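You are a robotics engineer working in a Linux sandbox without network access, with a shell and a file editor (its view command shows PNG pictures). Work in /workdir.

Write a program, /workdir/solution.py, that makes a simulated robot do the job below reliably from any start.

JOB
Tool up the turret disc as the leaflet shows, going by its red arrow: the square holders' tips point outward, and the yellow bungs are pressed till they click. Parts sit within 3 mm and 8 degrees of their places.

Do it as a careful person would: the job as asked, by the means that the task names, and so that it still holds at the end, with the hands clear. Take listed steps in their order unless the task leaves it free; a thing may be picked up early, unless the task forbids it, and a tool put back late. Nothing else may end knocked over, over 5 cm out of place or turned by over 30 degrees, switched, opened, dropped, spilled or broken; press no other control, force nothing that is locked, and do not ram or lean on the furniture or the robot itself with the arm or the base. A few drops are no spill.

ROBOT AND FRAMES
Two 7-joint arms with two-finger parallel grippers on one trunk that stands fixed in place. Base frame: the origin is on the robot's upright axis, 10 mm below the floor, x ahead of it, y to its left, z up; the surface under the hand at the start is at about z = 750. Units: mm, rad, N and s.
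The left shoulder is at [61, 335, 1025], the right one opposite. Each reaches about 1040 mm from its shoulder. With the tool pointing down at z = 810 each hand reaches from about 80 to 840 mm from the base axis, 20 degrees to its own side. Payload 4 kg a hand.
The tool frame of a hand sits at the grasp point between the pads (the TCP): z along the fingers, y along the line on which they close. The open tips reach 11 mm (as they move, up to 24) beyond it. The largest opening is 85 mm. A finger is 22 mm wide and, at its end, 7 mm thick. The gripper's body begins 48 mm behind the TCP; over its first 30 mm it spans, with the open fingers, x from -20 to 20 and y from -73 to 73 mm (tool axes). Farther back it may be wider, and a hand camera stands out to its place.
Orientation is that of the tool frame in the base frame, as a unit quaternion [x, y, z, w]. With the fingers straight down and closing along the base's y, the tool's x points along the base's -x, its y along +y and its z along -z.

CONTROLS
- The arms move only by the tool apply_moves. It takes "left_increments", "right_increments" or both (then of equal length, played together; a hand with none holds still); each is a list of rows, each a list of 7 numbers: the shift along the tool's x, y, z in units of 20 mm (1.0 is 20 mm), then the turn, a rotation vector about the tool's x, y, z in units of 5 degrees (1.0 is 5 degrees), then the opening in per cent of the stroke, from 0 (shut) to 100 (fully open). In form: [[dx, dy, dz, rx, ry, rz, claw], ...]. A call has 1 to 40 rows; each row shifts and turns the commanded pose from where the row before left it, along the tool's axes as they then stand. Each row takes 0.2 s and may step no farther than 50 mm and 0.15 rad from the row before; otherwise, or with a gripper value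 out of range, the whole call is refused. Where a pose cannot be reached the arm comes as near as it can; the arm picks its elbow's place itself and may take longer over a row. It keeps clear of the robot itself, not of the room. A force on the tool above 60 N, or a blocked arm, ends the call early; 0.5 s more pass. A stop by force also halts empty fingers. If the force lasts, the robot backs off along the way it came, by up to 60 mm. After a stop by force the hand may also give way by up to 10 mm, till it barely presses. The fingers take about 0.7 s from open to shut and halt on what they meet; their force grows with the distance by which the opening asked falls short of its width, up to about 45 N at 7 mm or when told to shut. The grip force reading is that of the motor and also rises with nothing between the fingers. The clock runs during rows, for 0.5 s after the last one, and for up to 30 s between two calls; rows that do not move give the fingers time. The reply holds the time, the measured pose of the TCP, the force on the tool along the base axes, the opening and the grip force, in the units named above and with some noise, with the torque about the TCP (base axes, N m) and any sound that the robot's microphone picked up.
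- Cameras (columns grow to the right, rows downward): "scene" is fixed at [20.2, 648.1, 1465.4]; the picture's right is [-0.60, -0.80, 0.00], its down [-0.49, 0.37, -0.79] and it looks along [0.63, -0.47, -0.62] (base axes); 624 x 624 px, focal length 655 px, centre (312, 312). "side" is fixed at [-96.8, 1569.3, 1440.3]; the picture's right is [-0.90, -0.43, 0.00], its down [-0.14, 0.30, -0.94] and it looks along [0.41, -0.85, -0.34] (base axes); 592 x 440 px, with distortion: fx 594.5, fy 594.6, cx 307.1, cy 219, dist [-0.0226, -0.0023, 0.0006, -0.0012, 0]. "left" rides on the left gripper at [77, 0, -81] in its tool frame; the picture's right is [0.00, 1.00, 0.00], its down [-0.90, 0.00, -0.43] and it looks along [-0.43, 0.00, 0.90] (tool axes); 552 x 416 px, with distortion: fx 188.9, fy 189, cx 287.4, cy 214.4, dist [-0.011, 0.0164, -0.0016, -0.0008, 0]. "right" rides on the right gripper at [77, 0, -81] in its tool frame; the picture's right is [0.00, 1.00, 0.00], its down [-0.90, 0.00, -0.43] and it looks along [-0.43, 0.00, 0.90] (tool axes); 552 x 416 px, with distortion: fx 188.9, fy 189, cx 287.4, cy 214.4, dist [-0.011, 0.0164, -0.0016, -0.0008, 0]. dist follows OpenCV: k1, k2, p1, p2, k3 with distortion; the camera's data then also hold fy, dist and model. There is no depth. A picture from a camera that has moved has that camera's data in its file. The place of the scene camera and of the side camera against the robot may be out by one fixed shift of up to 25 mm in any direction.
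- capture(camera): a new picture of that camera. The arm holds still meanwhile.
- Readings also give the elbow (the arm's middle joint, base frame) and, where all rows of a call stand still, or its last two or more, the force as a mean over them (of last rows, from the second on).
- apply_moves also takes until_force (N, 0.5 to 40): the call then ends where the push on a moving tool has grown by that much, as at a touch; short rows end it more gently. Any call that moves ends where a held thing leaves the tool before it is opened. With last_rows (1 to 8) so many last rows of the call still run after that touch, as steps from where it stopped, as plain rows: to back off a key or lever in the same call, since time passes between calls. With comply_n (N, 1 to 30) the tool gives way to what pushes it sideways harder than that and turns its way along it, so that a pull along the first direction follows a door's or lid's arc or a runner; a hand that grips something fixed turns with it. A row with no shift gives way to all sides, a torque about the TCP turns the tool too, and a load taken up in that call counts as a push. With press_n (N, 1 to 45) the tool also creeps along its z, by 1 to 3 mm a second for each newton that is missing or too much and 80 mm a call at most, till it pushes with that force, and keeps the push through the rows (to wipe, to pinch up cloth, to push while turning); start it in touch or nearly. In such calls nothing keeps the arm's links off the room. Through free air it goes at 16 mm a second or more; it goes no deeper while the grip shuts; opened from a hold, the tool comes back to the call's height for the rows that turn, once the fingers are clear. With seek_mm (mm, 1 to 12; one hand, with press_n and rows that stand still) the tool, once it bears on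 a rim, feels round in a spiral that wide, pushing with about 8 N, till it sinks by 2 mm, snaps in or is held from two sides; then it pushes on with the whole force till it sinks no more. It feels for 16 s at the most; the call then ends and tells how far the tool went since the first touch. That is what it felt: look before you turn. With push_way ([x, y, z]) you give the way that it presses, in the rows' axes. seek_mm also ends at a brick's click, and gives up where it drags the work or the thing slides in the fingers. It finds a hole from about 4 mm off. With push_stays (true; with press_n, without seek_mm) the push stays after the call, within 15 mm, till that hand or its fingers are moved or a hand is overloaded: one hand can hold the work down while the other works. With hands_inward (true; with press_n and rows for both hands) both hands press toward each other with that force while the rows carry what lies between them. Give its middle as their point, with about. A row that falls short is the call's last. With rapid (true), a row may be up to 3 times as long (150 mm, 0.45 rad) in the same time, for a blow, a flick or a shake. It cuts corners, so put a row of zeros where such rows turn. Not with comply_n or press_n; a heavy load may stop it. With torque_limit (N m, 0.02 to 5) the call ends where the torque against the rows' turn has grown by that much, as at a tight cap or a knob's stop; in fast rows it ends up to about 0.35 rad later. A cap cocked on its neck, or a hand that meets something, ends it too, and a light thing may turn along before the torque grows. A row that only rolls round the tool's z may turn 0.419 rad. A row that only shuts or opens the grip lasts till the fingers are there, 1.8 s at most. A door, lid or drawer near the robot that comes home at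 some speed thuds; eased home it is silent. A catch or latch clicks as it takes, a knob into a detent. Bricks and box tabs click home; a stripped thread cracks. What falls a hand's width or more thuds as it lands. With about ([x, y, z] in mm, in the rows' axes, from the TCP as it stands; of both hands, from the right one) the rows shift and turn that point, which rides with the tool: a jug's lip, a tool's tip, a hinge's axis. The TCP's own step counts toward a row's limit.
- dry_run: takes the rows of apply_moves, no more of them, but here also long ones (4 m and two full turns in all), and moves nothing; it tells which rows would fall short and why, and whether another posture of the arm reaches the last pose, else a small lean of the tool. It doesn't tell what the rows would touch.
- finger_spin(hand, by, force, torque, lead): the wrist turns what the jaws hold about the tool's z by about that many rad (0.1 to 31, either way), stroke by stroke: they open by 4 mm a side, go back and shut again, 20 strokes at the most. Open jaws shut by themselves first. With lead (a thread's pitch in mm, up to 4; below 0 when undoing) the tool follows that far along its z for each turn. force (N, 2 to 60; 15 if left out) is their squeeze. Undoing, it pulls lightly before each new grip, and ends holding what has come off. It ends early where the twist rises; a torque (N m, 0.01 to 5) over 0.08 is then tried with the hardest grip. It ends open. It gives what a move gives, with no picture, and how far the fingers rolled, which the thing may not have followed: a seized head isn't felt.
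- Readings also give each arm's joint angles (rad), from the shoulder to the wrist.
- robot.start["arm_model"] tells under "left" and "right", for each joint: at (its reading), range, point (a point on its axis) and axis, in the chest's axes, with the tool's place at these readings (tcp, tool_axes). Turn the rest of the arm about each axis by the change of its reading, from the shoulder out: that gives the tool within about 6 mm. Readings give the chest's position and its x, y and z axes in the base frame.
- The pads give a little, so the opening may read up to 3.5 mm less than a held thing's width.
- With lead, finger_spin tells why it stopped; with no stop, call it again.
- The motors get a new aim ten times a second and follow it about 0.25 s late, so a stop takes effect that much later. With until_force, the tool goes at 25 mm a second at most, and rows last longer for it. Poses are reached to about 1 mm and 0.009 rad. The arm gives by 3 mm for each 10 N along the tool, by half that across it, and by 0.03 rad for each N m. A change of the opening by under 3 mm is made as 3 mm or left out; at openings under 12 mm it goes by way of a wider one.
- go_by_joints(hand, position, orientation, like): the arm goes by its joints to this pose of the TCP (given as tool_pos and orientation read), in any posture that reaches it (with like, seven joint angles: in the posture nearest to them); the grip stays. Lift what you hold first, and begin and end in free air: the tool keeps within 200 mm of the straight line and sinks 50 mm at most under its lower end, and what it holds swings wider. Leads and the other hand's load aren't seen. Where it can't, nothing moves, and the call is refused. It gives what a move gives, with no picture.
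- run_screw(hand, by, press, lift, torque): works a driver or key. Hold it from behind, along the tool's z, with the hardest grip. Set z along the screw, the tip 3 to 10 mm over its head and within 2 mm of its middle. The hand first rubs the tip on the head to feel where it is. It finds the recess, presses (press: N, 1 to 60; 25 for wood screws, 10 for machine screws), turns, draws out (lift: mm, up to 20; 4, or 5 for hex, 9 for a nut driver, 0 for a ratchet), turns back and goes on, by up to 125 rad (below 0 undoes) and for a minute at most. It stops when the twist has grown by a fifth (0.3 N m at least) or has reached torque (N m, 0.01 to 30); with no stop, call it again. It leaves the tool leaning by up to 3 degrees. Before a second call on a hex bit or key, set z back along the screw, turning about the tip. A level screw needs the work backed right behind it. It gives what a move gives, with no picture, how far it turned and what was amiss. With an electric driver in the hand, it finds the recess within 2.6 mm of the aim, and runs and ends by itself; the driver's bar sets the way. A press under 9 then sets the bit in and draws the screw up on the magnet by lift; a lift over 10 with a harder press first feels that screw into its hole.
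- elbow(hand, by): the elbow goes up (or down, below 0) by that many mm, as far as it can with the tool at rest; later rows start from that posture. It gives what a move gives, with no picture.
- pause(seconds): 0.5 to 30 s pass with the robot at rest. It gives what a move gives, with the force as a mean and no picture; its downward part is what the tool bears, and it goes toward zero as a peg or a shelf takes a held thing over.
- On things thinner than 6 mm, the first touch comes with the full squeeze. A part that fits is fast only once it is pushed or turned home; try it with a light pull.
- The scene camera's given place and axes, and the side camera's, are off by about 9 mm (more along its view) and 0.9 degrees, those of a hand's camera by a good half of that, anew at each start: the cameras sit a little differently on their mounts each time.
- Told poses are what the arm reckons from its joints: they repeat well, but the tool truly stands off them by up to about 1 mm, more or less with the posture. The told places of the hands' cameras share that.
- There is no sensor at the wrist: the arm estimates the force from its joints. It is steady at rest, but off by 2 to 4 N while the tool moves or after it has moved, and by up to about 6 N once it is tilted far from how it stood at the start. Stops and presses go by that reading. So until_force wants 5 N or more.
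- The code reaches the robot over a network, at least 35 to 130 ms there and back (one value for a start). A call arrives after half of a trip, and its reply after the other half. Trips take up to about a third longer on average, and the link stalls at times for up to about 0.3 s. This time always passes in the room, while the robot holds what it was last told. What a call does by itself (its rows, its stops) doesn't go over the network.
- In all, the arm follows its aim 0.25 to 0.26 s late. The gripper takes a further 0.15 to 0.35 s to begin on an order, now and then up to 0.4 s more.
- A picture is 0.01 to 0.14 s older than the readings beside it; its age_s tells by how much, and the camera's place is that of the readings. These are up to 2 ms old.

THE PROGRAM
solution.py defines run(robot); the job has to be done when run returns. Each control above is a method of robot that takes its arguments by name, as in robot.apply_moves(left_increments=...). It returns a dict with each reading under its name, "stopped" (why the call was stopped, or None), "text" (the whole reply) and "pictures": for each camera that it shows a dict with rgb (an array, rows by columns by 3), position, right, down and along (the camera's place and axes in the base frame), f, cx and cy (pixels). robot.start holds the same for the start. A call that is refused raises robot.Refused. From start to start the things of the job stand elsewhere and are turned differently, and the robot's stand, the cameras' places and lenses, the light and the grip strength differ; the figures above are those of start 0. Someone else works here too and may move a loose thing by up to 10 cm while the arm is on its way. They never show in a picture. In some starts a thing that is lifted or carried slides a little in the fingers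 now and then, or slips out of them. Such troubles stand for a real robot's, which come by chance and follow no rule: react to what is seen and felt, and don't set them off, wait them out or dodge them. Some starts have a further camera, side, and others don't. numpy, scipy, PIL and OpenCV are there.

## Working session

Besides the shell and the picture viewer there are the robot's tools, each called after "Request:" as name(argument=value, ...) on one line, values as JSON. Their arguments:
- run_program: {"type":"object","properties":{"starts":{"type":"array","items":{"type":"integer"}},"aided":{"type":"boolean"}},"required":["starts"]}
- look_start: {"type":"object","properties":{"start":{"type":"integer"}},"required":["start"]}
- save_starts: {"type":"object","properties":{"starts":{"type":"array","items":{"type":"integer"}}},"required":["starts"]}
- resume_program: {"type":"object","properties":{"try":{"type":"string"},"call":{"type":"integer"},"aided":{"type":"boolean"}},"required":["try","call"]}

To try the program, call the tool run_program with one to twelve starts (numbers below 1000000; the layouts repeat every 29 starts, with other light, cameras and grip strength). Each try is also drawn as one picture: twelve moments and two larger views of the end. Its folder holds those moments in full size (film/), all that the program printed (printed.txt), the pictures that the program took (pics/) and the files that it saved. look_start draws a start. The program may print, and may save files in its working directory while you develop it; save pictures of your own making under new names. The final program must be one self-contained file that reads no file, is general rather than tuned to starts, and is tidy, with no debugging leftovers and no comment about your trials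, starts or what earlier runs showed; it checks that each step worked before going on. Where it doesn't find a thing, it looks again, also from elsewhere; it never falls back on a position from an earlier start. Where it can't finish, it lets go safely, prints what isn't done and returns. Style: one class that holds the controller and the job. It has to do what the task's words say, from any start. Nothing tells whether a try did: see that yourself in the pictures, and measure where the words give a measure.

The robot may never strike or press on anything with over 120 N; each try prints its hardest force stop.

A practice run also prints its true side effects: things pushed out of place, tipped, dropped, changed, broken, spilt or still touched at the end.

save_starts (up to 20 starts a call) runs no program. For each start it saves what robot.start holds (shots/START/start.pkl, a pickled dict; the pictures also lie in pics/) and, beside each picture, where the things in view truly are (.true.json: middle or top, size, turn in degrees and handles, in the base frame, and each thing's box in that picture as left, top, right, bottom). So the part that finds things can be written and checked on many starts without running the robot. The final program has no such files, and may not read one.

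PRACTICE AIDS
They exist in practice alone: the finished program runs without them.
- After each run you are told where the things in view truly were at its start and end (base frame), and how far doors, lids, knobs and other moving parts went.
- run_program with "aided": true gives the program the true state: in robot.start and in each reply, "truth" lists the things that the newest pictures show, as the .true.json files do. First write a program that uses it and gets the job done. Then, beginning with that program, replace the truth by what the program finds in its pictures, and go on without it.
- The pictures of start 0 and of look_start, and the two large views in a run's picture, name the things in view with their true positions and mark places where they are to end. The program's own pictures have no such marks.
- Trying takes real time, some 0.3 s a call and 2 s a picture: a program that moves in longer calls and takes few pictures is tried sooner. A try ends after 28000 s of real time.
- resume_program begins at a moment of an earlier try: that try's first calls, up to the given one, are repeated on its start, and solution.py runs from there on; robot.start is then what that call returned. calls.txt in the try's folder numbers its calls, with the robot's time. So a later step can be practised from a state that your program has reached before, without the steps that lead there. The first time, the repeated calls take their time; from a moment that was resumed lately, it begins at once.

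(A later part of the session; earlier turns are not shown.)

```bash
cd /workdir && cat src/00_head.py src/04_shapes.py src/08_class.py src/10_arm.py
```

```text
"""Tools up the turret disc as its leaflet shows. Lengths are in mm, angles in rad, poses 4 x 4."""

from itertools import combinations, product
from types import SimpleNamespace as Record

import cv2
import numpy as np
from scipy import ndimage
from scipy.optimize import least_squares
from scipy.spatial.transform import Rotation

UP = np.array([0.0, 0.0, 1.0])
HANDS = ("left", "right")

# The disc, in its own frame: origin in the middle of its top, x along the red arrow.
DISC_HEIGHT, DISC_RADIUS, STATION_RADIUS, HOLE_RADIUS = 66.0, 106.3, 80.0, 10.75
ARROW = np.array([[2.5, 16.0, 5.0], [2.5, -16.0, 5.0], [35.0, 0.0, 5.0]])

# Strong colours as hue, spread of hue and least saturation, all against the grey of the fingers.
HUES = {"yellow": (1.25, 0.3, 0.3), "bronze": (0.75, 0.4, 0.17), "gold": (1.1, 0.4, 0.15),
        "red": (0.03, 0.35, 0.3), "blue": (-2.05, 0.6, 0.2)}
COLOURS = ("bench", "white", "steel", "black", "hole", *HUES)

SQUARES = ("blue holder", "red holder")
TOOLS = ("drill", "countersink", "reamer")
# For each block: what it takes, where its holes lie along it, and how high their bottoms are.
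BLOCKS = {"drill block": (TOOLS, (-55, 0, 55), 5),
          "short block": ((*SQUARES, "round holder"), (-35, 35), 8),
          "long block": ((*SQUARES, "round holder"), (-70, 0, 70), 8)}
PARTS = ["bung"] * 3 + list(SQUARES) + ["round holder"] * 3 + ["sleeve"] * 3 + list(TOOLS)

CELL = 5.0
LONG_CLIMB = (10, 6, 10, 4, 6, 3, 4, 2, 1, 1)
STROKE = 85.0
WRIST_REACH = 715.0


def unit(v):
    return v / np.maximum(np.linalg.norm(v, axis=-1, keepdims=True), 1e-9)


def dot(a, b):
    return np.sum(a * b, axis=-1)


def pose(shift=(0, 0, 0), turn=(0, 0, 0)):
    """Poses from shifts and rotation vectors, which may be stacked."""
    shift, turn = np.broadcast_arrays(np.asarray(shift, float), np.asarray(turn, float))
    out = np.zeros(shift.shape[:-1] + (4, 4))
    turns = Rotation.from_rotvec(np.array(turn).reshape(-1, 3)).as_matrix()
    out[..., :3, :3] = turns.reshape(shift.shape + (3,))
    out[..., :3, 3] = shift
    out[..., 3, 3] = 1
    return out


def inverse(frames):
    return np.linalg.inv(frames)


def carry(frames, points):
    """Points of a frame (or of each of a stack of frames) in the frame's parent."""
    return points @ np.swapaxes(frames[..., :3, :3], -1, -2) + frames[..., None, :3, 3]


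def raised(frames, by):
    return pose(np.multiply.outer(by, UP)) @ frames


def turn_of(frame):
    return Rotation.from_matrix(frame[:3, :3]).as_rotvec()


def bearing(angles):
    angles = np.asarray(angles, float)
    return np.stack([np.cos(angles), np.sin(angles), np.zeros_like(angles)], axis=-1)


def circle(count):
    return np.arange(count) * 2 * np.pi / count


def ramp(values, start, end):
    return np.clip((values - start) / (end - start), 0, 1)


def lattice(*axes):
    return np.stack(np.meshgrid(*axes, indexing="ij"), axis=-1).reshape(-1, len(axes))


def tip_reach(opening):
    """How far the finger tips reach beyond the grasp point."""
    return np.sqrt(57.15 ** 2 - (opening / 2 - 5.4) ** 2) - 33.0


def finger_links(opening):
    """The links of one finger as chains of cross sections (z, inner y, outer y, half width in x)."""
    inner, tip = opening / 2, tip_reach(opening)
    return [[(tip, inner, inner + 7, 11), (tip - 7, inner, inner + 12, 11), (tip - 38, inner, inner + 15, 11)],
            [(tip - 38, inner + 1, inner + 18, 13), (tip - 47, inner + 1, inner + 31, 19),
             (-78, 5, 60 + 0.15 * opening, 19)]]


def solid(colour, lower, upper):
    """A convex piece between two rings of corners that run anticlockwise."""
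    rings = np.array([lower, upper], float)
    along = np.roll(rings, -1, axis=1) - rings
    cap = unit(np.cross(along[0, 0], along[0, 1]))
    normals = np.vstack([unit(np.cross(along[0], rings[1] - rings[0])), -cap, cap])
    return Record(colour=COLOURS.index(colour), rings=rings, normals=normals,
                  offsets=dot(normals, np.vstack([rings[0], rings[:, 0]])))


def turned(colour, low, high, radius, top=None, sides=24):
    ring = bearing(circle(sides))
    return solid(colour, radius * ring + low * UP, (top or radius) * ring + high * UP)


def box(colour, low, high, length, width, middle=0.0):
    ring = np.array([[1, 1, 0], [-1, 1, 0], [-1, -1, 0], [1, -1, 0]]) * [length / 2, width / 2, 0] + [middle, 0, 0]
    return solid(colour, ring + low * UP, ring + high * UP)


def shape(*pieces, rests=()):
    """A thing's shape, with points along its edges and over its skin. The first piece is its main one.

    rests are the turns about x and y at which it can lie on a level surface, besides upright."""
    corners = np.concatenate([piece.rings.reshape(-1, 3) for piece in pieces])
    size = np.linalg.norm(np.ptp(corners, axis=0))
    edges, skin = [], []
    for number, piece in enumerate(pieces):
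        (lower, upper), count = piece.rings, len(piece.rings[0])
        for k in range(count):
            after = (k + 1) % count
            for start, end, faces in ((lower[k], lower[after], (k, count)), (upper[k], upper[after], (k, count + 1)),
                                      (lower[after], upper[after], (k, after))):
                length = np.linalg.norm(end - start)
                steps = int(length / max(2.5, size / 40)) + 1
                edges += [[*(start + (end - start) * (step + 0.5) / steps), *unit(end - start),
                           *piece.normals[list(faces)].ravel(), length / steps, number] for step in range(steps)]
            middles = piece.rings.mean(axis=1)
            for a, b, c, d in ((lower[k], lower[after], upper[k], upper[after]),
                               (lower[k], lower[after], middles[0], middles[0]),
                               (upper[k], upper[after], middles[1], middles[1])):
                across = np.linspace(0, 1, int(np.linalg.norm(b - a) / 3) + 2)[:, None]
                onward = np.linspace(0, 1, int(np.linalg.norm(c - a) / 3) + 2)[:, None, None]
                skin.append(((a + across * (b - a)) * (1 - onward) + (c + across * (d - c)) * onward).reshape(-1, 3))
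    skin = np.concatenate(skin)
    skin = skin[np.unique((skin // 2.5).astype(int), axis=0, return_index=True)[1]]
    core = pieces[0].rings.mean(axis=(0, 1))
    resting = pose(turn=[(x, y, 0) for x, y in ((0, 0), *rests)]) @ pose(-core)
    return Record(pieces=pieces, corners=corners, size=size, edges=np.array(edges), skin=skin, core=core,
                  height=corners[:, 2].max(), round=len(pieces[0].rings[0]) > 4, probes=np.zeros((288, 48, 7), "f"),
                  rests=raised(resting, -carry(resting, corners)[..., 2].min(axis=1)))


def entries(pieces, eye, points):
    """For each piece, where the rays from the eye enter it, as shares of the way to the points."""
    shares = []
    for piece in pieces:
        rates = (points - eye) @ piece.normals.T
        ways = (piece.offsets - piece.normals @ eye) / np.where(np.abs(rates) < 1e-9, 1e-9, rates)
        enter = np.where(rates <= -1e-9, ways, 0).max(axis=-1)
        shares.append(np.where(enter < np.where(rates > -1e-9, ways, np.inf).min(axis=-1), enter, np.inf))
    return np.array(shares)


def outline(form, eye):
    """The edges at which a shape's colour ends as seen from the eye, all in the shape's frame."""
    edges = form.edges
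    sights = eye - edges[:, :3]
    edges = edges[(dot(edges[:, 6:9], sights) > 0) != (dot(edges[:, 9:12], sights) > 0)]
    points, tangents = edges[:, :3], edges[:, 3:6]
    outward = np.cross(tangents, unit(eye - points))
    lengths = edges[:, 12] * np.linalg.norm(outward, axis=1)
    outward = unit(outward) * np.sign(dot(outward, edges[:, 6:9] + edges[:, 9:12]))[:, None]
    colours = np.array([piece.colour for piece in form.pieces])
    inside, outside = (entries(form.pieces, eye, points + gap * outward) for gap in (-0.3, 0.8))
    own = edges[:, 13].astype(int)
    beyond = np.where(np.isfinite(outside.min(axis=0)), colours[outside.argmin(axis=0)], -1)
    keep = (inside.argmin(axis=0) == own) & np.isfinite(inside.min(axis=0)) & (beyond != colours[own])
    return Record(points=points[keep], tangents=tangents[keep], outward=outward[keep], lengths=lengths[keep],
                  colours=colours[own][keep], own=own[keep])


def probes(form, eyes):
    """For each eye, points spread along the outline: their places, outward directions and colours."""
    sights = unit(eyes - form.core)
    slots = (np.round(np.arctan2(sights[:, 1], sights[:, 0]) * 12 / np.pi).astype(int) % 24 * 12
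             + np.minimum(np.arccos(sights[:, 2]) * 12 / np.pi, 11).astype(int))
    for slot in set(slots[form.probes[slots, 0, 6] == 0]):
        around, down = slot // 12 * np.pi / 12, (slot % 12 + 0.5) * np.pi / 12
        seen = outline(form, form.core + (250 + form.size) * (np.sin(down) * bearing(around) + np.cos(down) * UP))
        shares = np.cumsum(seen.lengths * np.where(seen.colours == COLOURS.index("steel"), 0.4, 1))
        picks = np.searchsorted(shares, (np.arange(48) + 0.5) / 48 * shares[-1])
        form.probes[slot] = np.column_stack([seen.points, seen.outward, seen.colours])[picks]
    return form.probes[slots]


def square_holder(colour):
    return shape(box(colour, 28, 56, 36, 36), turned("steel", 0, 28, 9.8), box("black", 39, 52, 22, 11, 29),
                 box("gold", 52, 54, 10, 9, 36), rests=[(np.pi, 0), (LEVEL, 0), (-LEVEL, 0), (0, -LEVEL)])


def block(height, length, width):
    return shape(box("white", 0, height, length, width), rests=[(LEVEL, 0), (0, LEVEL)])


LEVEL = np.pi / 2
SLAB = box("white", 0, 1, 4, 420, -2).rings[0]
SHAPES = {
    "bung": shape(turned("yellow", 10, 13, 15), turned("yellow", 0, 10, 9.75), turned("yellow", 13, 27, 7.8),
                  rests=[(0, 1.09), (0, 2.04), (0, np.pi)]),
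    "blue holder": square_holder("blue"),
    "red holder": square_holder("red"),
    "round holder": shape(turned("black", 28, 59.5, 17.5), turned("steel", 0, 28, 9.8),
                          turned("hole", 59.5, 59.55, 10.3), rests=[(0, LEVEL), (0, np.pi)]),
    "sleeve": shape(turned("bronze", 0, 24, 9.8), turned("bronze", 24, 34, 13.3), turned("hole", 34, 34.05, 6),
                    turned("hole", -0.05, 0, 6), rests=[(0, 1.42), (0, np.pi)]),
    "drill": shape(turned("gold", 0, 96, 5.75), turned("gold", 96, 100, 5.75, 0.5), rests=[(0, LEVEL)]),
    "countersink": shape(turned("black", 55, 63, 11.2), turned("black", 0, 55, 5.75),
                         turned("black", 63, 74, 11.2, 0.5), rests=[(0, 1.47)]),
    "reamer": shape(turned("steel", 76, 110, 7.8), turned("steel", 0, 76, 5.5), rests=[(0, 1.55), (0, np.pi)]),
    "drill block": block(30, 159, 50),
    "short block": block(38, 132, 60),
    "long block": block(38, 202, 60),
    "leaflet": shape(solid("white", SLAB, SLAB + [-139, 0, 262]), box("white", 0, 2, 190, 420, -97)),
    "disc": shape(turned("steel", -DISC_HEIGHT, 0, DISC_RADIUS + 0.5), turned("steel", 0, 5, 65),
                  box("black", -DISC_HEIGHT, 12 - DISC_HEIGHT, 180, 180)),
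}


class TurretJob:
    """The arms' controller, the eyes and the job."""

    def __init__(self, robot):
        self.robot = robot
        self.state = dict(robot.start)
        self.aim = {hand: self.tool(hand) for hand in HANDS}
        self.opening = {hand: STROKE for hand in HANDS}
        self.mount = {hand: np.eye(4) for hand in HANDS}
        self.arm = {hand: self.measure_arm(hand) for hand in HANDS}
        self.green = {hand: np.array([-0.16, -0.16, 4.86]) for hand in HANDS}
        self.disc = self.top = None

    # ------------------------------------------------------------------ arms

    def measure_arm(self, hand):
        model = self.robot.start["arm_model"][hand]
        joints = np.array(model["point"]) @ np.array(self.state["chest axes"]) + self.state["chest position"]
        return Record(shoulder=np.append(joints[0, :2], joints[1, 2]),
                      upper=np.linalg.norm(joints[3] - joints[1]), fore=np.linalg.norm(joints[5] - joints[3]),
                      hand=np.linalg.norm(np.array(model["tcp"]) - model["point"][5]))

    def tool(self, hand):
        turn = Rotation.from_quat(self.state[hand + "_orientation"]).as_rotvec()
        return pose(self.state[hand + "_tool_pos"], turn)

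    def width(self, hand):
        return self.state[hand + "_gripper_width"]

    def posture(self, hand, tools):
        """How the arm stands at these tool poses with its elbow up."""
        arm, fingers = self.arm[hand], tools[..., :3, 2]
        wrist = tools[..., :3, 3] - arm.hand * fingers
        reach = np.linalg.norm(wrist - arm.shoulder, axis=-1)
        line = unit(wrist - arm.shoulder)
        level = unit(np.cross(UP, line))
        along = (arm.upper ** 2 - arm.fore ** 2 + reach ** 2) / (2 * reach)
        out = np.sqrt(np.maximum(arm.upper ** 2 - along ** 2, 0))
        elbow = arm.shoulder + along[..., None] * line + out[..., None] * np.cross(line, level)
        forearm = unit(wrist - elbow)
        hinge = unit(np.cross(fingers, forearm))
        closing = tools[..., :3, 1]
        return Record(reach=reach, elbow=elbow, wrist=wrist, hinge=hinge,
                      lift=np.arcsin(line[..., 2]) + np.arctan2(out, along),
                      bend=np.arccos(np.clip(dot(forearm, fingers), -1, 1)),
                      roll=np.arccos(np.clip(-dot(hinge, level), -1, 1)),
                      twist=np.arctan2(dot(np.cross(hinge, closing), fingers), dot(hinge, closing)))

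    def reachable(self, hand, tools):
        now = self.posture(hand, tools)
        return ((now.reach < WRIST_REACH) & (now.reach > 220) & (now.bend > 0.25) & (now.bend < 1.92)
                & (now.roll < 1.65) & (np.abs(now.twist) < 2.65) & (now.lift < 1.42))

    def hold(self, hand, position, fingers, twist, reach=WRIST_REACH - 3):
        """The tool pose with this twist of the last joint, leaning outward as far as the reach asks."""
        arm, fingers = self.arm[hand], unit(np.asarray(fingers, float))
        line = position - arm.shoulder
        far = np.linalg.norm(line)
        least = min((far ** 2 + arm.hand ** 2 - reach ** 2) / (2 * far * arm.hand), 0.97)
        if fingers @ line / far < least:
            across = unit(fingers - line * (fingers @ line) / far ** 2)
            fingers = least * line / far + np.sqrt(1 - least ** 2) * across
        tool = pose(position)
        tool[:3, 2] = fingers
        hinge = self.posture(hand, tool).hinge
        tool[:3, 1] = np.cos(twist) * hinge + np.sin(twist) * np.cross(fingers, hinge)
        tool[:3, 0] = np.cross(tool[:3, 1], fingers)
        return tool

    def note(self, reply):
        self.state.update(reply)
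        return reply

    def drive(self, hand, tools, opening=None, rest=2, **options):
        """Plays one row for each pose, then rows at rest. Returns the last reply."""
        if opening is not None:
            self.opening[hand] = float(np.clip(opening, 0, STROKE))
        if options:
            self.aim[hand] = self.tool(hand)
        claw = 100 * self.opening[hand] / STROKE
        tools = list(tools)
        tools += [tools[-1] if tools else self.aim[hand]] * rest
        while tools:
            batch, tools, rows = tools[:40], tools[40:], []
            for tool in batch:
                step = inverse(self.aim[hand]) @ tool
                row = [*step[:3, 3] / 20, *np.degrees(turn_of(step)) / 5, claw]
                rows.append([round(float(value), 6) for value in row])
                self.aim[hand] = tool
            reply = self.note(self.robot.apply_moves(**{hand + "_increments": rows}, **options))
            miss = inverse(self.aim[hand]) @ self.tool(hand)
            astray = np.linalg.norm(miss[:3, 3]) > 1.7 or np.linalg.norm(turn_of(miss)) > 0.014
            if reply["stopped"] or options or "now the measured one" in reply["text"] or (astray and not tools):
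                self.aim[hand] = self.tool(hand)
            if reply["stopped"]:
                break
        return reply

    def line(self, start, goal, step):
        """Poses on the straight way from start to goal."""
        shift, turn = goal[:3, 3] - start[:3, 3], turn_of(inverse(start) @ goal)
        count = int(max(np.linalg.norm(shift) / step, np.linalg.norm(turn) / 0.1)) + 1
        shares = np.arange(1, count + 1)[:, None] / count
        return list(pose(shares * shift) @ start @ pose(turn=shares * turn))

    def slide(self, hand, goal, step=15.0, **options):
        return self.drive(hand, self.line(self.aim[hand], goal, step), **options)

    def route(self, hand, goal, height, step):
        """Poses up to the height, across with the turn of the hand, and down to the goal."""
        start = self.aim[hand]
        ends = np.array([start, goal])
        twists, fingers = self.posture(hand, ends).twist, ends[:, :3, 2]
        over = ends[:, :3, 3].copy()
        over[:, 2] = np.maximum(over[:, 2], height)
        corners = [(start[:3, 3], 0.0), (over[0], 0.0), (over[1], 1.0), (goal[:3, 3], 1.0)]
        tools = [start]
        for (here, turned), (there, to_turn) in zip(corners, corners[1:]):
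            swing = (to_turn - turned) * np.hypot(twists[1] - twists[0], np.linalg.norm(fingers[1] - fingers[0]))
            count = int(np.ceil(max(np.linalg.norm(there - here) / step, swing / 0.09)))
            for done in np.arange(1, count + 1) / max(count, 1):
                share = turned + (to_turn - turned) * done
                tool = self.hold(hand, here + (there - here) * done, fingers[0] + (fingers[1] - fingers[0]) * share,
                                 twists[0] + (twists[1] - twists[0]) * share, WRIST_REACH + 6)
                tools += self.line(tools[-1], tool, 48.0)
        return tools[1:] + self.line(tools[-1], goal, step)

    def raise_elbow(self, hand):
        """Brings a sunken elbow up again, and a shoulder that has swung through back round."""
        tool, joints = self.tool(hand), self.state[hand + "_joint angles"]
        sag = self.posture(hand, tool).elbow[2] - self.state[hand + "_elbow"][2]
        if abs(joints[2]) > 1.9 and tool[2, 3] > self.arm[hand].shoulder[2] - 110:
            out = self.outward(hand, tool[:3, 3])
            swing = np.arctan2(out[1], out[0]) * (-1 if hand == "left" else 1)
            self.note(self.robot.go_by_joints(hand=hand, position=self.state[hand + "_tool_pos"],
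                                              orientation=self.state[hand + "_orientation"],
                                              like=[float(swing), 0.5, 0.0, 1.5, 0.0, 1.0, joints[6]]))
            self.aim[hand] = self.tool(hand)
        elif sag > 25:
            self.note(self.robot.elbow(hand=hand, by=float(sag - 8)))
```

```bash
cd /workdir && cat src/20_pictures.py src/30_disc.py
```

```text
    # -------------------------------------------------------------- pictures

    def view_of(self, camera, picture):
        """A picture freed of distortion, with the camera's pose and a mask of what the fingers leave open."""
        height, width = picture["rgb"].shape[:2]
        lens = np.array([[picture["f"], 0, picture["cx"]], [0, picture.get("fy", picture["f"]), picture["cy"]],
                         [0, 0, 1]], float)
        xs, ys = cv2.initUndistortRectifyMap(lens, np.array(picture.get("dist", np.zeros(5)), float), None, lens,
                                             (width, height), cv2.CV_32FC1)
        told = pose(picture["position"])
        told[:3, :3] = Rotation.from_matrix(np.array([picture[k] for k in ("right", "down", "along")]).T).as_matrix()
        view = Record(camera=camera, lens=lens, told=told, eye=told @ self.mount.get(camera, np.eye(4)),
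                      rgb=cv2.remap(np.float32(picture["rgb"]), xs, ys, cv2.INTER_CUBIC).clip(0, 255),
                      open=np.uint8((xs > 1) & (ys > 1) & (xs < width - 2) & (ys < height - 2)))
        if camera in HANDS:
            view.tool = self.tool(camera)
            links = finger_links(self.width(camera))
            pieces = [pair for link in links for pair in zip(link, link[1:])] + [[(-52, 0, 32, 20), (-78, 0, 42, 30)]]
            for piece in pieces:
                for side in (1, -1):
                    corners = [(x, side * y, z) for z, inner, outer, half in piece
                               for y in (inner - 0.7, outer) for x in (half, -half)]
                    pixels = self.project(view, carry(view.tool, np.array(corners)))
                    cv2.fillConvexPoly(view.open, cv2.convexHull(np.int32(pixels.round())), 0)
        return view

    def look(self, camera):
        return self.view_of(camera, self.robot.capture(camera=camera)["pictures"][camera])

    @staticmethod
    def project(view, points, eye=None):
        eye = view.eye if eye is None else eye
        seen = (points - eye[:3, 3]) @ (view.lens @ eye[:3, :3].T).T
        return np.where(seen[..., 2:] > 5, seen[..., :2] / np.maximum(seen[..., 2:], 5), -1e4)

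    @staticmethod
    def sample(image, pixels):
        """The image's values at these pixels, blended; zero outside it."""
        flat = np.float32(pixels).reshape(-1, 2)
        padded = np.zeros((len(flat) // 1024 + 1, 1024, 2), np.float32)
        padded.reshape(-1, 2)[:len(flat)] = flat
        values = cv2.remap(image, padded, None, cv2.INTER_LINEAR)
        return values.reshape((-1,) + image.shape[2:])[:len(flat)].reshape(pixels.shape[:-1] + image.shape[2:])

    @staticmethod
    def on_plane(view, pixels, height):
        rays = np.append(pixels, np.ones(np.shape(pixels)[:-1] + (1,)), axis=-1) @ inverse(view.lens).T
        rays = rays @ view.eye[:3, :3].T
        return view.eye[:3, 3] + rays * (height - view.eye[2, 3]) / np.minimum(rays[..., 2:], -1e-3)

    def trace(self, view, points, normals, span, rate):
        """Seeks edges across a model's outline. rate turns the colours along each normal into edge strength.

        Returns which points found an edge, and the edges' pixels and normals."""
        pixels = self.project(view, points)
        along = unit(self.project(view, points + 0.1 * np.cross(normals[0], normals[1])) - pixels)
        across = along[:, ::-1] * [1, -1]
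        across *= np.sign(dot(across, self.project(view, points + 0.1 * normals[0]) - pixels))[:, None]
        steps = np.arange(-span - 2, span + 2.01, 0.5)
        lines = pixels[:, None] + steps[:, None] * across[:, None]
        strength = rate(lines)[:, 3:-3]
        clear = self.sample(view.open, lines)[:, 3:-3] > 0
        clear = ndimage.minimum_filter1d(clear, 5, axis=1)
        steps = steps[3:-3]
        best = np.argmax((strength * clear * np.exp(-0.5 * (steps / (span + 0.5)) ** 2))[:, 1:-1], axis=1) + 1
        before, peak, after = (strength[np.arange(len(best)), best + k] for k in (-1, 0, 1))
        found = (peak > 1) & (peak >= before) & (peak >= after) & clear[np.arange(len(best)), best]
        found &= clear[:, len(steps) // 2]
        offset = steps[best] + 0.25 * (after - before) / np.maximum(2 * peak - before - after, 1e-6)
        return found, (pixels + offset[:, None] * across)[found], across[found]

    # -------------------------------------------------------------- the disc

    @property
    def bench(self):
        return self.disc[2, 3] - DISC_HEIGHT

    def spot_disc(self, view, heights):
        """The best guess at the disc in one picture: a red arrow inside a ring of eight dark holes."""
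        red = (view.rgb[..., 0] > 1.6 * view.rgb[..., 1:].max(axis=2) + 8) & (view.open > 0)
        count, _, stats, middles = cv2.connectedComponentsWithStats(np.uint8(red))
        light = np.log(cv2.GaussianBlur(view.rgb.mean(axis=2), (0, 0), 1) + 8)
        ring = STATION_RADIUS * bearing(circle(16))[:, None] + 7 * bearing(circle(5))
        best = (0.0, None)
        for blob in range(1, count):
            if stats[blob, cv2.CC_STAT_AREA] < 15:
                continue
            spots = np.array([self.on_plane(view, middles[blob], height + ARROW[0, 2]) for height in heights])
            discs = pose(spots[:, None], np.outer(circle(120), UP)).reshape(-1, 4, 4) @ pose(-ARROW.mean(axis=0))
            pixels = self.project(view, carry(discs, ring.reshape(-1, 3))).reshape(-1, 16, 5, 2)
            shade, seen = self.sample(light, pixels).mean(axis=2), self.sample(view.open, pixels).all(axis=2)
            between = np.minimum(shade[:, 1::2], np.roll(shade[:, 1::2], 1, axis=1))
            seen = seen[:, ::2] & seen[:, 1::2] & np.roll(seen[:, 1::2], 1, axis=1)
            scores = (np.tanh(between - shade[:, ::2]) * seen).mean(axis=1)
            if scores.max() > best[0]:
                best = (scores.max(), discs[scores.argmax()])
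        return best

    def disc_edges(self, view, disc, span, stations):
        """The edges of the open holes, of the rim and of the arrow that a picture shows."""
        rim, around = bearing(circle(64)), bearing(circle(20))
        centres = STATION_RADIUS * bearing(circle(8))[[number - 1 for number in stations]]
        sides = np.roll(ARROW, -1, axis=0) - ARROW
        shares = np.linspace(0.15, 0.85, 10)[:, None, None]
        outlines = [((centres[:, None] + HOLE_RADIUS * around).reshape(-1, 3), np.tile(around, (len(centres), 1)),
                     [0.05, 0.05, 0.05]),
                    (DISC_RADIUS * rim, rim, [-0.2, 0.4, -0.2]),
                    ((ARROW + shares * sides).reshape(-1, 3), np.tile(unit(np.cross(sides, UP)), (10, 1)),
                     [-0.1, 0.1, 0.0])]
        edges = []
        for points, normals, tint in outlines:
            def rate(lines, tint=tint):
                return ndimage.gaussian_filter1d(self.sample(view.rgb, lines) @ tint, 1.2, axis=1, order=1) * 2
            found, pixels, across = self.trace(view, carry(disc, points), (normals @ disc[:3, :3].T, UP), span, rate)
            edges.append((points[found], pixels, across))
        return [np.concatenate(column) for column in zip(*edges)]

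    def fit_disc(self, views, disc, free, spans, stations=range(1, 9)):
        """Fits the disc, and the mount of the camera that took the views, to the pictures' edges.

        free holds the likely errors of the disc (x, y, z, turn) and of the mount (shift, turn).
        Returns the disc, the mount, the number of edges and their middle miss in pixels."""
        mount = inverse(views[0].told) @ views[0].eye
        free, change = np.maximum(free, 1e-6), np.zeros(10)

        def changed(change):
            step = change * free
            return pose(step[:3]) @ disc @ pose(turn=step[3] * UP), mount @ pose(step[4:7], step[7:])

        def misses(change):
            placed, mounted = changed(change)
            return np.concatenate([dot(self.project(view, carry(placed, points), view.told @ mounted) - pixels, across)
                                   for view, (points, pixels, across) in zip(views, edges)] + [change * 0.3])

        for span in spans:
            placed, mounted = changed(change)
            edges = [self.disc_edges(Record(**{**vars(view), "eye": view.told @ mounted}), placed, span, stations)
                     for view in views]
            fit = least_squares(misses, change, loss="soft_l1", f_scale=0.15 * span, max_nfev=12)
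            change = fit.x
        left = np.abs(fit.fun[:-10])
        return *changed(change), len(left), np.median(left) if len(left) else np.inf

    def outward(self, hand, point):
        return unit((point - self.arm[hand].shoulder) * [1, 1, 0])

    def vantage(self, hand, target, distance, lean=(0.0, 0.0), twist=0.0):
        """A tool pose whose camera sees the target clear of the fingers. lean is outward and to the left."""
        out = self.outward(hand, target)
        fingers = lean[0] * out + lean[1] * np.cross(UP, out) - UP
        seen_at = np.array([77 - 0.21 * distance, 0, 0.98 * distance - 81])
        tool = pose(target + distance * UP / 2)
        for _ in range(8):
            tool = self.hold(hand, tool[:3, 3], fingers, twist)
            tool[:3, 3] += 0.7 * (target - carry(tool, seen_at[None])[0])
        return self.hold(hand, tool[:3, 3], fingers, twist)

    def find_disc(self):
        """Takes the disc from the first pictures, or from where a hand's camera is led along the bench."""
        heights = np.arange(785.0, 835.0, 6.0)
        guesses = [self.spot_disc(self.view_of(camera, picture), heights)
                   for camera, picture in self.robot.start["pictures"].items()]
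        places = [disc[:3, 3] for score, disc in sorted(guesses, key=lambda guess: -guess[0]) if score > 0.3]
        places += [620 * bearing(angle) + heights.mean() * UP for angle in (0, -0.45, -0.9, 0.45, 0.9)]
        for place in places:
            hand = min(HANDS, key=lambda hand: np.linalg.norm(place - self.arm[hand].shoulder))
            self.travel(hand, self.vantage(hand, place, 310.0, (0.25, 0)), opening=0)
            view = self.look(hand)
            score, disc = self.spot_disc(view, heights)
            if score > 0.45:
                self.disc = self.fit_disc([view], disc, [20, 20, 20, 0.1] + [0] * 6, (6, 4, 2))[0]
                return hand
        raise RuntimeError("the turret disc was not found")

    def calibrate(self, hand):
        """Finds how the hand's camera sits on its mount, from views of the disc on all sides."""
        views = []
        left = np.cross(UP, self.outward(hand, self.disc[:3, 3]))
        for lean, twist, aside in (((0.0, 0.0), -2.0, 0), ((0.0, 0.4), -1.0, 0), ((0.2, 0.0), 0.0, -130),
                                   ((-0.25, 0.0), 0.0, 0), ((0.2, 0.0), 0.0, 130), ((0.0, -0.4), 1.0, 0),
                                   ((0.0, 0.0), 2.0, 0)):
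            goal = self.vantage(hand, self.disc[:3, 3] + aside * left, 200.0, lean, twist)
            if self.reachable(hand, goal):
                self.travel(hand, goal, opening=0)
                views.append(self.look(hand))
        if len(views) < 4:
            return False
        errors = [10, 10, 10, 0.05] + [4] * 3 + [0.01] * 3
        disc, mount, count, miss = self.fit_disc(views, self.disc, errors, (8, 6, 4, 3, 2, 2))
        print("cal", hand, len(views), disc[:3, 3].round(2), turn_of(disc)[2].round(4), mount[:3, 3].round(2), turn_of(mount).round(4), count, miss)
        if count < 400 or miss > 0.8:
            return False
        self.mount[hand], self.discs[hand] = mount, disc
        return True
```

```bash
cd /workdir && cat src/40_things.py
```

```text
    # -------------------------------------------------------------- the things on the bench

    def screen(self, views, things):
        """Notes in each view how high the given things stand in its sight, and sorts its pixels by colour."""
        for view in views:
            height, width = view.open.shape
            view.cover = np.full((height // 2 + 1, width // 2 + 1), -np.inf, "f")
            for thing in things:
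                local = inverse(thing.pose)
                for piece in SHAPES[thing.kind].pieces:
                    corners = self.project(view, carry(thing.pose, piece.rings.reshape(-1, 3))) / 2
                    low, high = np.clip([corners.min(axis=0), corners.max(axis=0) + 2], 0, view.cover.shape[::-1])
                    if corners.min() < -4000:
                        low, high = (0, 0), view.cover.shape[::-1]
                    cells = lattice(range(int(low[0]), int(high[0])), range(int(low[1]), int(high[1]))).astype(int)
                    eye = view.eye[:3, 3]
                    ends = self.on_plane(view, 2.0 * cells + 0.5, eye[2] - 1)
                    drops = entries([piece], carry(local, eye[None])[0], carry(local, ends))[0]
                    np.maximum.at(view.cover, (cells[:, 1], cells[:, 0]), eye[2] - drops)
            if not hasattr(view, "tints"):
                self.tint(view)
            beyond = np.zeros(view.cover.shape, bool)
            if self.top is not None:
                pixels = 2.0 * lattice(*map(range, view.cover.shape))[:, ::-1]
                beyond = ~self.on_grid(self.top, self.on_plane(view, pixels, self.bench)).reshape(beyond.shape)
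            view.shades = view.tints.copy()
            for colour, blind in (("black", beyond & (view.cover < 0)), ("white", view.cover > 0),
                                  ("steel", beyond | (view.cover > 0))):
                blind = cv2.dilate(np.uint8(blind), np.ones((3, 3), np.uint8)).repeat(2, 0).repeat(2, 1)
                view.shades[blind[:height, :width] > 0, COLOURS.index(colour)] = -1
            view.shades[view.open == 0] = -1

    def on_grid(self, mask, points):
        cells = (carry(inverse(self.chart), points)[..., :2] / CELL).round()
        cells = np.clip(cells, 0, np.array(mask.shape) - 1).astype(int)
        return mask[cells[..., 0], cells[..., 1]]

    def tint(self, view):
        """Rates each pixel from 0 to 100 for each colour."""
        logs = np.log(cv2.GaussianBlur(view.rgb, (0, 0), 0.7) + 6)
        tones = np.dstack([logs[..., 0] - logs[..., 1], logs[..., 2] - logs[..., 1], logs.mean(axis=2)])
        spots = carry(self.disc, lattice(np.arange(-200, 201, 12), np.arange(-500, 501, 12), [-DISC_HEIGHT]))
        pixels = self.project(view, spots)
        bare = self.sample(tones, pixels)[(self.sample(view.open, pixels) > 0)
                                          & (self.sample(np.maximum(view.cover, 0), pixels / 2) < 1)]
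        if len(bare) > 60:
            bare = bare[bare[:, 2] >= np.percentile(bare[:, 2], 30)]
            self.green[view.camera] = np.median(bare[bare[:, 0] <= np.percentile(bare[:, 0], 70)], axis=0)
        grey = np.median(tones[(view.open == 0) & (view.rgb.min(axis=2) > 10)], axis=0)
        red, blue = np.moveaxis(tones[..., :2] - grey[:2], 2, 0)
        green, light = self.green[view.camera][:2] - grey[:2], tones[..., 2] - self.green[view.camera][2]
        along = (red * green[0] + blue * green[1]) / (green @ green)
        across = np.abs(red * green[1] - blue * green[0]) / np.linalg.norm(green)
        hue, saturation = np.arctan2(-0.05 - blue, red + 0.09), np.hypot(-0.05 - blue, red + 0.09)
        dull = ramp(saturation, 0.28, 0.16)
        white = ramp(along, 0.78, 0.42) * dull * ramp(light, -1.1, -0.7)
        shades = [ramp(along, 0.48, 0.76) * ramp(across, 0.16, 0.08) * ramp(light, -0.9, -0.5), white,
                  white, ramp(light, -0.3, -0.85) * np.maximum(dull, ramp(light, -0.9, -1.3)),
                  ramp(light, -0.9, -1.8)]
        shades += [ramp(np.abs(hue - middle), 1.5 * spread, 0.6 * spread) * ramp(saturation, 0.6 * least, 1.4 * least)
                   * ramp(light, -1.6, -1.1) for middle, spread, least in HUES.values()]
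        view.tints = np.int8(100 * np.dstack(shades))

    def shades_at(self, view, points, colours=slice(None)):
        """The view's ratings at these points, and whether it shows them."""
        pixels = np.clip(self.project(view, points) + 0.5, 0, np.array(view.open.shape[::-1]) - 1).astype(np.int32)
        xs, ys = pixels[..., 0], pixels[..., 1]
        shades, free = view.shades[ys, xs, colours], view.cover[ys // 2, xs // 2] < points[..., 2] + 1
        return shades, (shades >= 0) & (free if shades.shape == free.shape else free[..., None])

    def rate(self, kind, poses, views, gap=2.5):
        """How well the views show a thing's outline at each pose, from 0 to 1, and how much of it they see."""
        form = SHAPES[kind]
        cores = carry(poses, form.core[None])[:, 0]
        total, weight, lopsided = np.zeros(len(poses)), np.zeros(len(poses)), np.zeros((len(poses), 3))
        for view in views:
            sights = view.eye[:3, 3] - cores
            ranges = np.linalg.norm(sights, axis=1)
            middles = np.abs(self.project(view, cores) / view.open.shape[::-1] - 0.5).max(axis=1)
            near = np.flatnonzero((ranges < 420 + form.size) & (middles < 0.52 + form.size / 600))
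            if len(near):
                rows = probes(form, (sights[near, None] @ poses[near, :3, :3])[:, 0] + form.core)
                colours = rows[..., 6].astype(int)
                (inner, seen), (outer, open_) = (
                    self.shades_at(view, carry(poses[near], rows[..., :3] + step * rows[..., 3:6]), colours)
                    for step in (-gap, gap))
                counts = (seen & open_) * np.minimum(270 / ranges[near, None], 1.2) ** 2
                steps, seen = (inner - outer) / 100, counts.mean(axis=1)
                mean = (counts * steps).mean(axis=1)
                above = counts * (steps - (mean / np.maximum(seen, 1e-6))[:, None])
                total[near] += mean
                weight[near] += seen
                lopsided[near] += (above[..., None] * rows[..., 3:6]).mean(axis=1)
        return (total - 0.8 * np.linalg.norm(lopsided, axis=1)) / (weight + 0.25), weight

    def climb(self, kind, poses, views, steps, free=False):
        """Moves each pose to where it rates best: along its support or, if free, in every way."""
        form = SHAPES[kind]
        ways = np.eye(6) if free else np.eye(6)[[0, 1, 5]]
        moves = np.vstack([np.zeros(6), *(ways * stride for stride in (1, -1, 2.5, -2.5))])
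        for step in steps:
            level = np.where(np.abs(poses[:, 2:3, 0]) < np.abs(poses[:, 2:3, 1]), poses[:, :3, 0], poses[:, :3, 1])
            frames = pose(carry(poses, form.core[None])[:, 0], np.outer(np.arctan2(level[:, 1], level[:, 0]), UP))
            shifts = pose(step * moves[:, :3], 3 * step / form.size * moves[:, 3:])
            tries = frames[:, None] @ shifts @ (inverse(frames) @ poses)[:, None]
            scores = self.rate(kind, tries.reshape(-1, 4, 4), views, np.clip(step + 1.5, 2, 3 + form.size / 80))[0]
            poses = tries[np.arange(len(poses)), scores.reshape(len(poses), -1).argmax(axis=1)]
        return poses

    def edges_of(self, kind, place, view, span):
        """The points of a thing's outline that find an edge in the view, with the edges' pixels and normals."""
        seen = outline(SHAPES[kind], carry(inverse(place), view.eye[None, :3, 3])[0])
        points = carry(place, seen.points)
        pixels = np.clip(self.project(view, points), 0, np.array(view.open.shape[::-1]) - 1).astype(int)
        free = view.cover[pixels[:, 1] // 2, pixels[:, 0] // 2] < points[:, 2] - 1
        if not free.any():
            return np.zeros((0, 3)), np.zeros((0, 2)), np.zeros((0, 2))
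        colours = seen.colours[free, None, None]

        def rate(lines):
            slopes = ndimage.gaussian_filter1d(self.sample(view.rgb, lines), 1.2, axis=1, order=1)
            cells = np.clip(lines + 0.5, 0, np.array(view.open.shape[::-1]) - 1).astype(int)
            own = view.tints[cells[..., 1], cells[..., 0], colours[..., 0]] / 100
            falls = -ndimage.gaussian_filter1d(own, 3.0, axis=1, order=1)
            return 0.45 * np.linalg.norm(slopes, axis=2) * np.clip(0.3 + 8 * falls, 0, 1)

        outward, tangents = seen.outward[free] @ place[:3, :3].T, seen.tangents[free] @ place[:3, :3].T
        found, pixels, across = self.trace(view, points[free], (outward, np.cross(outward, tangents)), span, rate)
        return seen.points[free][found], pixels, across

    def refine(self, kind, place, views, free, spans=(3, 2, 1.5), axes=np.eye(3)):
        """Fits a thing to the edges in the views. free holds its likely shifts and turns along the axes."""
        frame = pose(carry(place, SHAPES[kind].core[None])[0])
        frame[:3, :3] = axes
        local, change = inverse(frame) @ place, np.zeros(6)

        def changed(change):
            return frame @ pose(change[:3] * free[:3], change[3:] * free[3:]) @ local

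        def misses(change):
            return np.concatenate([dot(self.project(view, carry(changed(change), points)) - pixels, across)
                                   for view, (points, pixels, across) in zip(views, edges)] + [change * 1.2])

        for span in spans:
            edges = [self.edges_of(kind, changed(change), view, span) for view in views]
            change = least_squares(misses, change, loss="soft_l1", f_scale=0.3 * span, max_nfev=10).x
        return changed(change)

    def support(self, points, things):
        """The height of the bench, or of the disc or block, under each point."""
        tops = np.full(points.shape[:-1], self.bench)
        for thing in things:
            if thing.kind == "disc" or thing.kind in BLOCKS:
                local = inverse(thing.pose)
                sky = carry(thing.pose, SHAPES[thing.kind].core[None])[0] + 1e6 * UP
                drops = entries(SHAPES[thing.kind].pieces, carry(local, sky[None])[0], carry(local, points))
                tops = np.maximum(tops, sky[2] - drops.min(axis=0) * (sky[2] - points[..., 2]))
        return tops

    def layer(self, views, points):
        """The mean ratings of the views at these points for every colour, and which points they show."""
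        total, weight = np.zeros((len(points), len(COLOURS))), np.full((len(points), len(COLOURS)), 0.2)
        for view in views:
            ranges = np.linalg.norm(points - view.eye[:3, 3], axis=1)
            near = np.flatnonzero(ranges < 520)
            shades, seen = self.shades_at(view, points[near])
            counts = seen * np.minimum(270 / ranges[near, None], 1.2) ** 2
            total[near] += shades * counts / 100
            weight[near] += counts
        return total / weight, weight[:, 0] > 0.5

    def seeds(self, kind, views, spots):
        """The best first guesses at a thing, given likely spots for each way in which it can rest."""
        form, guesses = SHAPES[kind], []
        for rest, places in zip(form.rests, spots):
            spins = circle(1 if form.round and abs(rest[2, 2]) > 0.99 else 24) / (2 if kind in BLOCKS else 1)
            if len(places):
                tries = pose(places[:, None], np.outer(spins, UP)) @ rest
                scores = self.rate(kind, tries.reshape(-1, 4, 4), views, 4 + form.size / 80)[0].reshape(len(places), -1)
                guesses += [(scores[k, j], tries[k, j]) for k in range(len(places))
                            for j in np.argsort(-scores[k])[:4 if kind in SQUARES else 1]]
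        return [guess for _, guess in sorted(guesses, key=lambda guess: -guess[0])[:24]]

    def rated(self, kind, poses, views, steps):
        if not len(poses):
            return []
        poses = self.climb(kind, np.array(poses), views, steps)
        scores = self.rate(kind, poses, views)[0] * np.where(poses[:, 2, 2] > 0.9, 1, 0.85)
        return [Record(kind=kind, pose=place, score=score) for place, score in zip(poses, scores)]

    def candidates(self, kinds, views, known, cells):
        """Likely parts of these kinds on the chosen cells of the bench's grid or in a block, best first."""
        floor = self.grid[cells]
        floor[:, 2] = self.support(floor, known)
        layers, found = {}, []
        for kind in kinds:
            form, spots = SHAPES[kind], []
            blur = max(np.ptp(form.pieces[0].rings[..., 0]) / 3, 5) / CELL
            for lift in 6 * np.round(carry(form.rests, form.core[None])[:, 0, 2] / 6):
                if lift not in layers:
                    layers[lift] = self.layer(views, floor + lift * UP)[0]
                blobs = np.zeros(cells.shape)
                blobs[cells] = layers[lift][:, form.pieces[0].colour]
                blobs = ndimage.gaussian_filter(blobs, blur) - ndimage.gaussian_filter(blobs, 2.5 * blur)
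                peaks = (blobs * (blobs == ndimage.maximum_filter(blobs, 3)))[cells]
                spots.append(floor[[k for k in np.argsort(-peaks)[:30] if peaks[k] > 0.02]])
            found += self.rated(kind, self.seeds(kind, views, spots) + self.holes(kind, known, cells), views,
                                (3, 2, 2, 1.2, 1, 0.6))
        return sorted(found, key=lambda thing: -thing.score)

    def find_leaflet(self, views):
        spots = lattice(np.arange(-280, -150, 12), np.arange(-240, 241, 60), [-DISC_HEIGHT], [0], [0],
                        np.arange(-0.5, 0.51, 0.07))
        tries = self.disc @ pose(spots[:, :3], spots[:, 3:])
        tries = tries[np.argsort(-self.rate("leaflet", tries, views, 9)[0])[:20]]
        return max(self.rated("leaflet", tries, views, LONG_CLIMB), key=lambda thing: thing.score)

    def find_blocks(self, views, known):
        """The blocks that together explain the views best."""
        shades, seen = self.layer(views, self.grid[self.top])
        taken = np.zeros(self.top.shape, bool)
        taken[self.top] = seen & (shades[:, 0] < 0.3)
        patches, count = ndimage.label(ndimage.distance_transform_edt(taken) * CELL > 12)
        groups = [self.grid[::2, ::3][patches[::2, ::3] == patch + 1] for patch in range(count)]
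        found = []
        for kind in BLOCKS:
            seeds = [seed for spots in groups for seed in self.seeds(kind, views, [spots] * 3)[:2 + len(spots) // 5]]
            found += [thing for thing in self.rated(kind, seeds, views, LONG_CLIMB)
                      if not any(self.overlap(thing, other) for other in known)]
        found.sort(key=lambda thing: -thing.score)
        choices = [self.choose(found, [kind] * 4, 0.2) + [None] for kind in BLOCKS]
        sets = [[thing for thing in things if thing] for things in product(*choices)]
        for things in sorted(sets, key=lambda things: -sum(thing.score * SHAPES[thing.kind].size for thing in things)):
            if not any(self.overlap(one, other) for one, other in combinations(things, 2)):
                return things

    def holes(self, kind, known, cells):
        """Poses at which a part of this kind may stand in the blocks' holes."""
        poses = []
        for thing in known:
            takes, offsets, foot = BLOCKS.get(thing.kind, ((), (), 0))
            if kind in takes and thing.pose[2, 2] > 0.9:
                poses += [thing.pose @ pose((offset, 0, foot), spin * UP) for offset in offsets
                          for spin in circle(1 if SHAPES[kind].round else 12)]
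        return [place for place in poses if self.on_grid(cells, place[None, :3, 3])[0]]

    @staticmethod
    def overlap(one, other):
        """Whether two things would take up the same room."""
        for first, second in ((one, other), (other, one)):
            points = carry(inverse(second.pose) @ first.pose, SHAPES[first.kind].skin[::7])
            inside = [(points @ piece.normals.T - piece.offsets).max(axis=1) < 3 for piece in SHAPES[second.kind].pieces]
            if np.any(inside, axis=0).mean() > 0.08:
                return True
        return False

    def choose(self, found, wanted, least):
        """The best candidates that leave each other room, up to the wanted number of each kind."""
        chosen = []
        for thing in found:
            if (thing.score > least and sum(other.kind == thing.kind for other in chosen) < wanted.count(thing.kind)
                    and not any(self.overlap(thing, other) for other in chosen)):
                chosen.append(thing)
        return chosen

    def map_bench(self, views):
        """Lays a grid over the bench and marks the cells that lie on it."""
        self.chart, size = self.disc @ pose((-480, -700, -DISC_HEIGHT)), (176, 280)
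        self.grid = carry(self.chart, CELL * lattice(*map(range, size), [0])).reshape(*size, 3)
        green = self.layer(views, self.grid.reshape(-1, 3))[0][:, 0].reshape(size) > 0.5
        self.bare = ndimage.binary_opening(green, iterations=4)
        hull = cv2.convexHull(cv2.findNonZero(np.uint8(self.bare)))
        self.top = ndimage.binary_erosion(cv2.fillConvexPoly(np.zeros(size, np.uint8), hull, 1))
```

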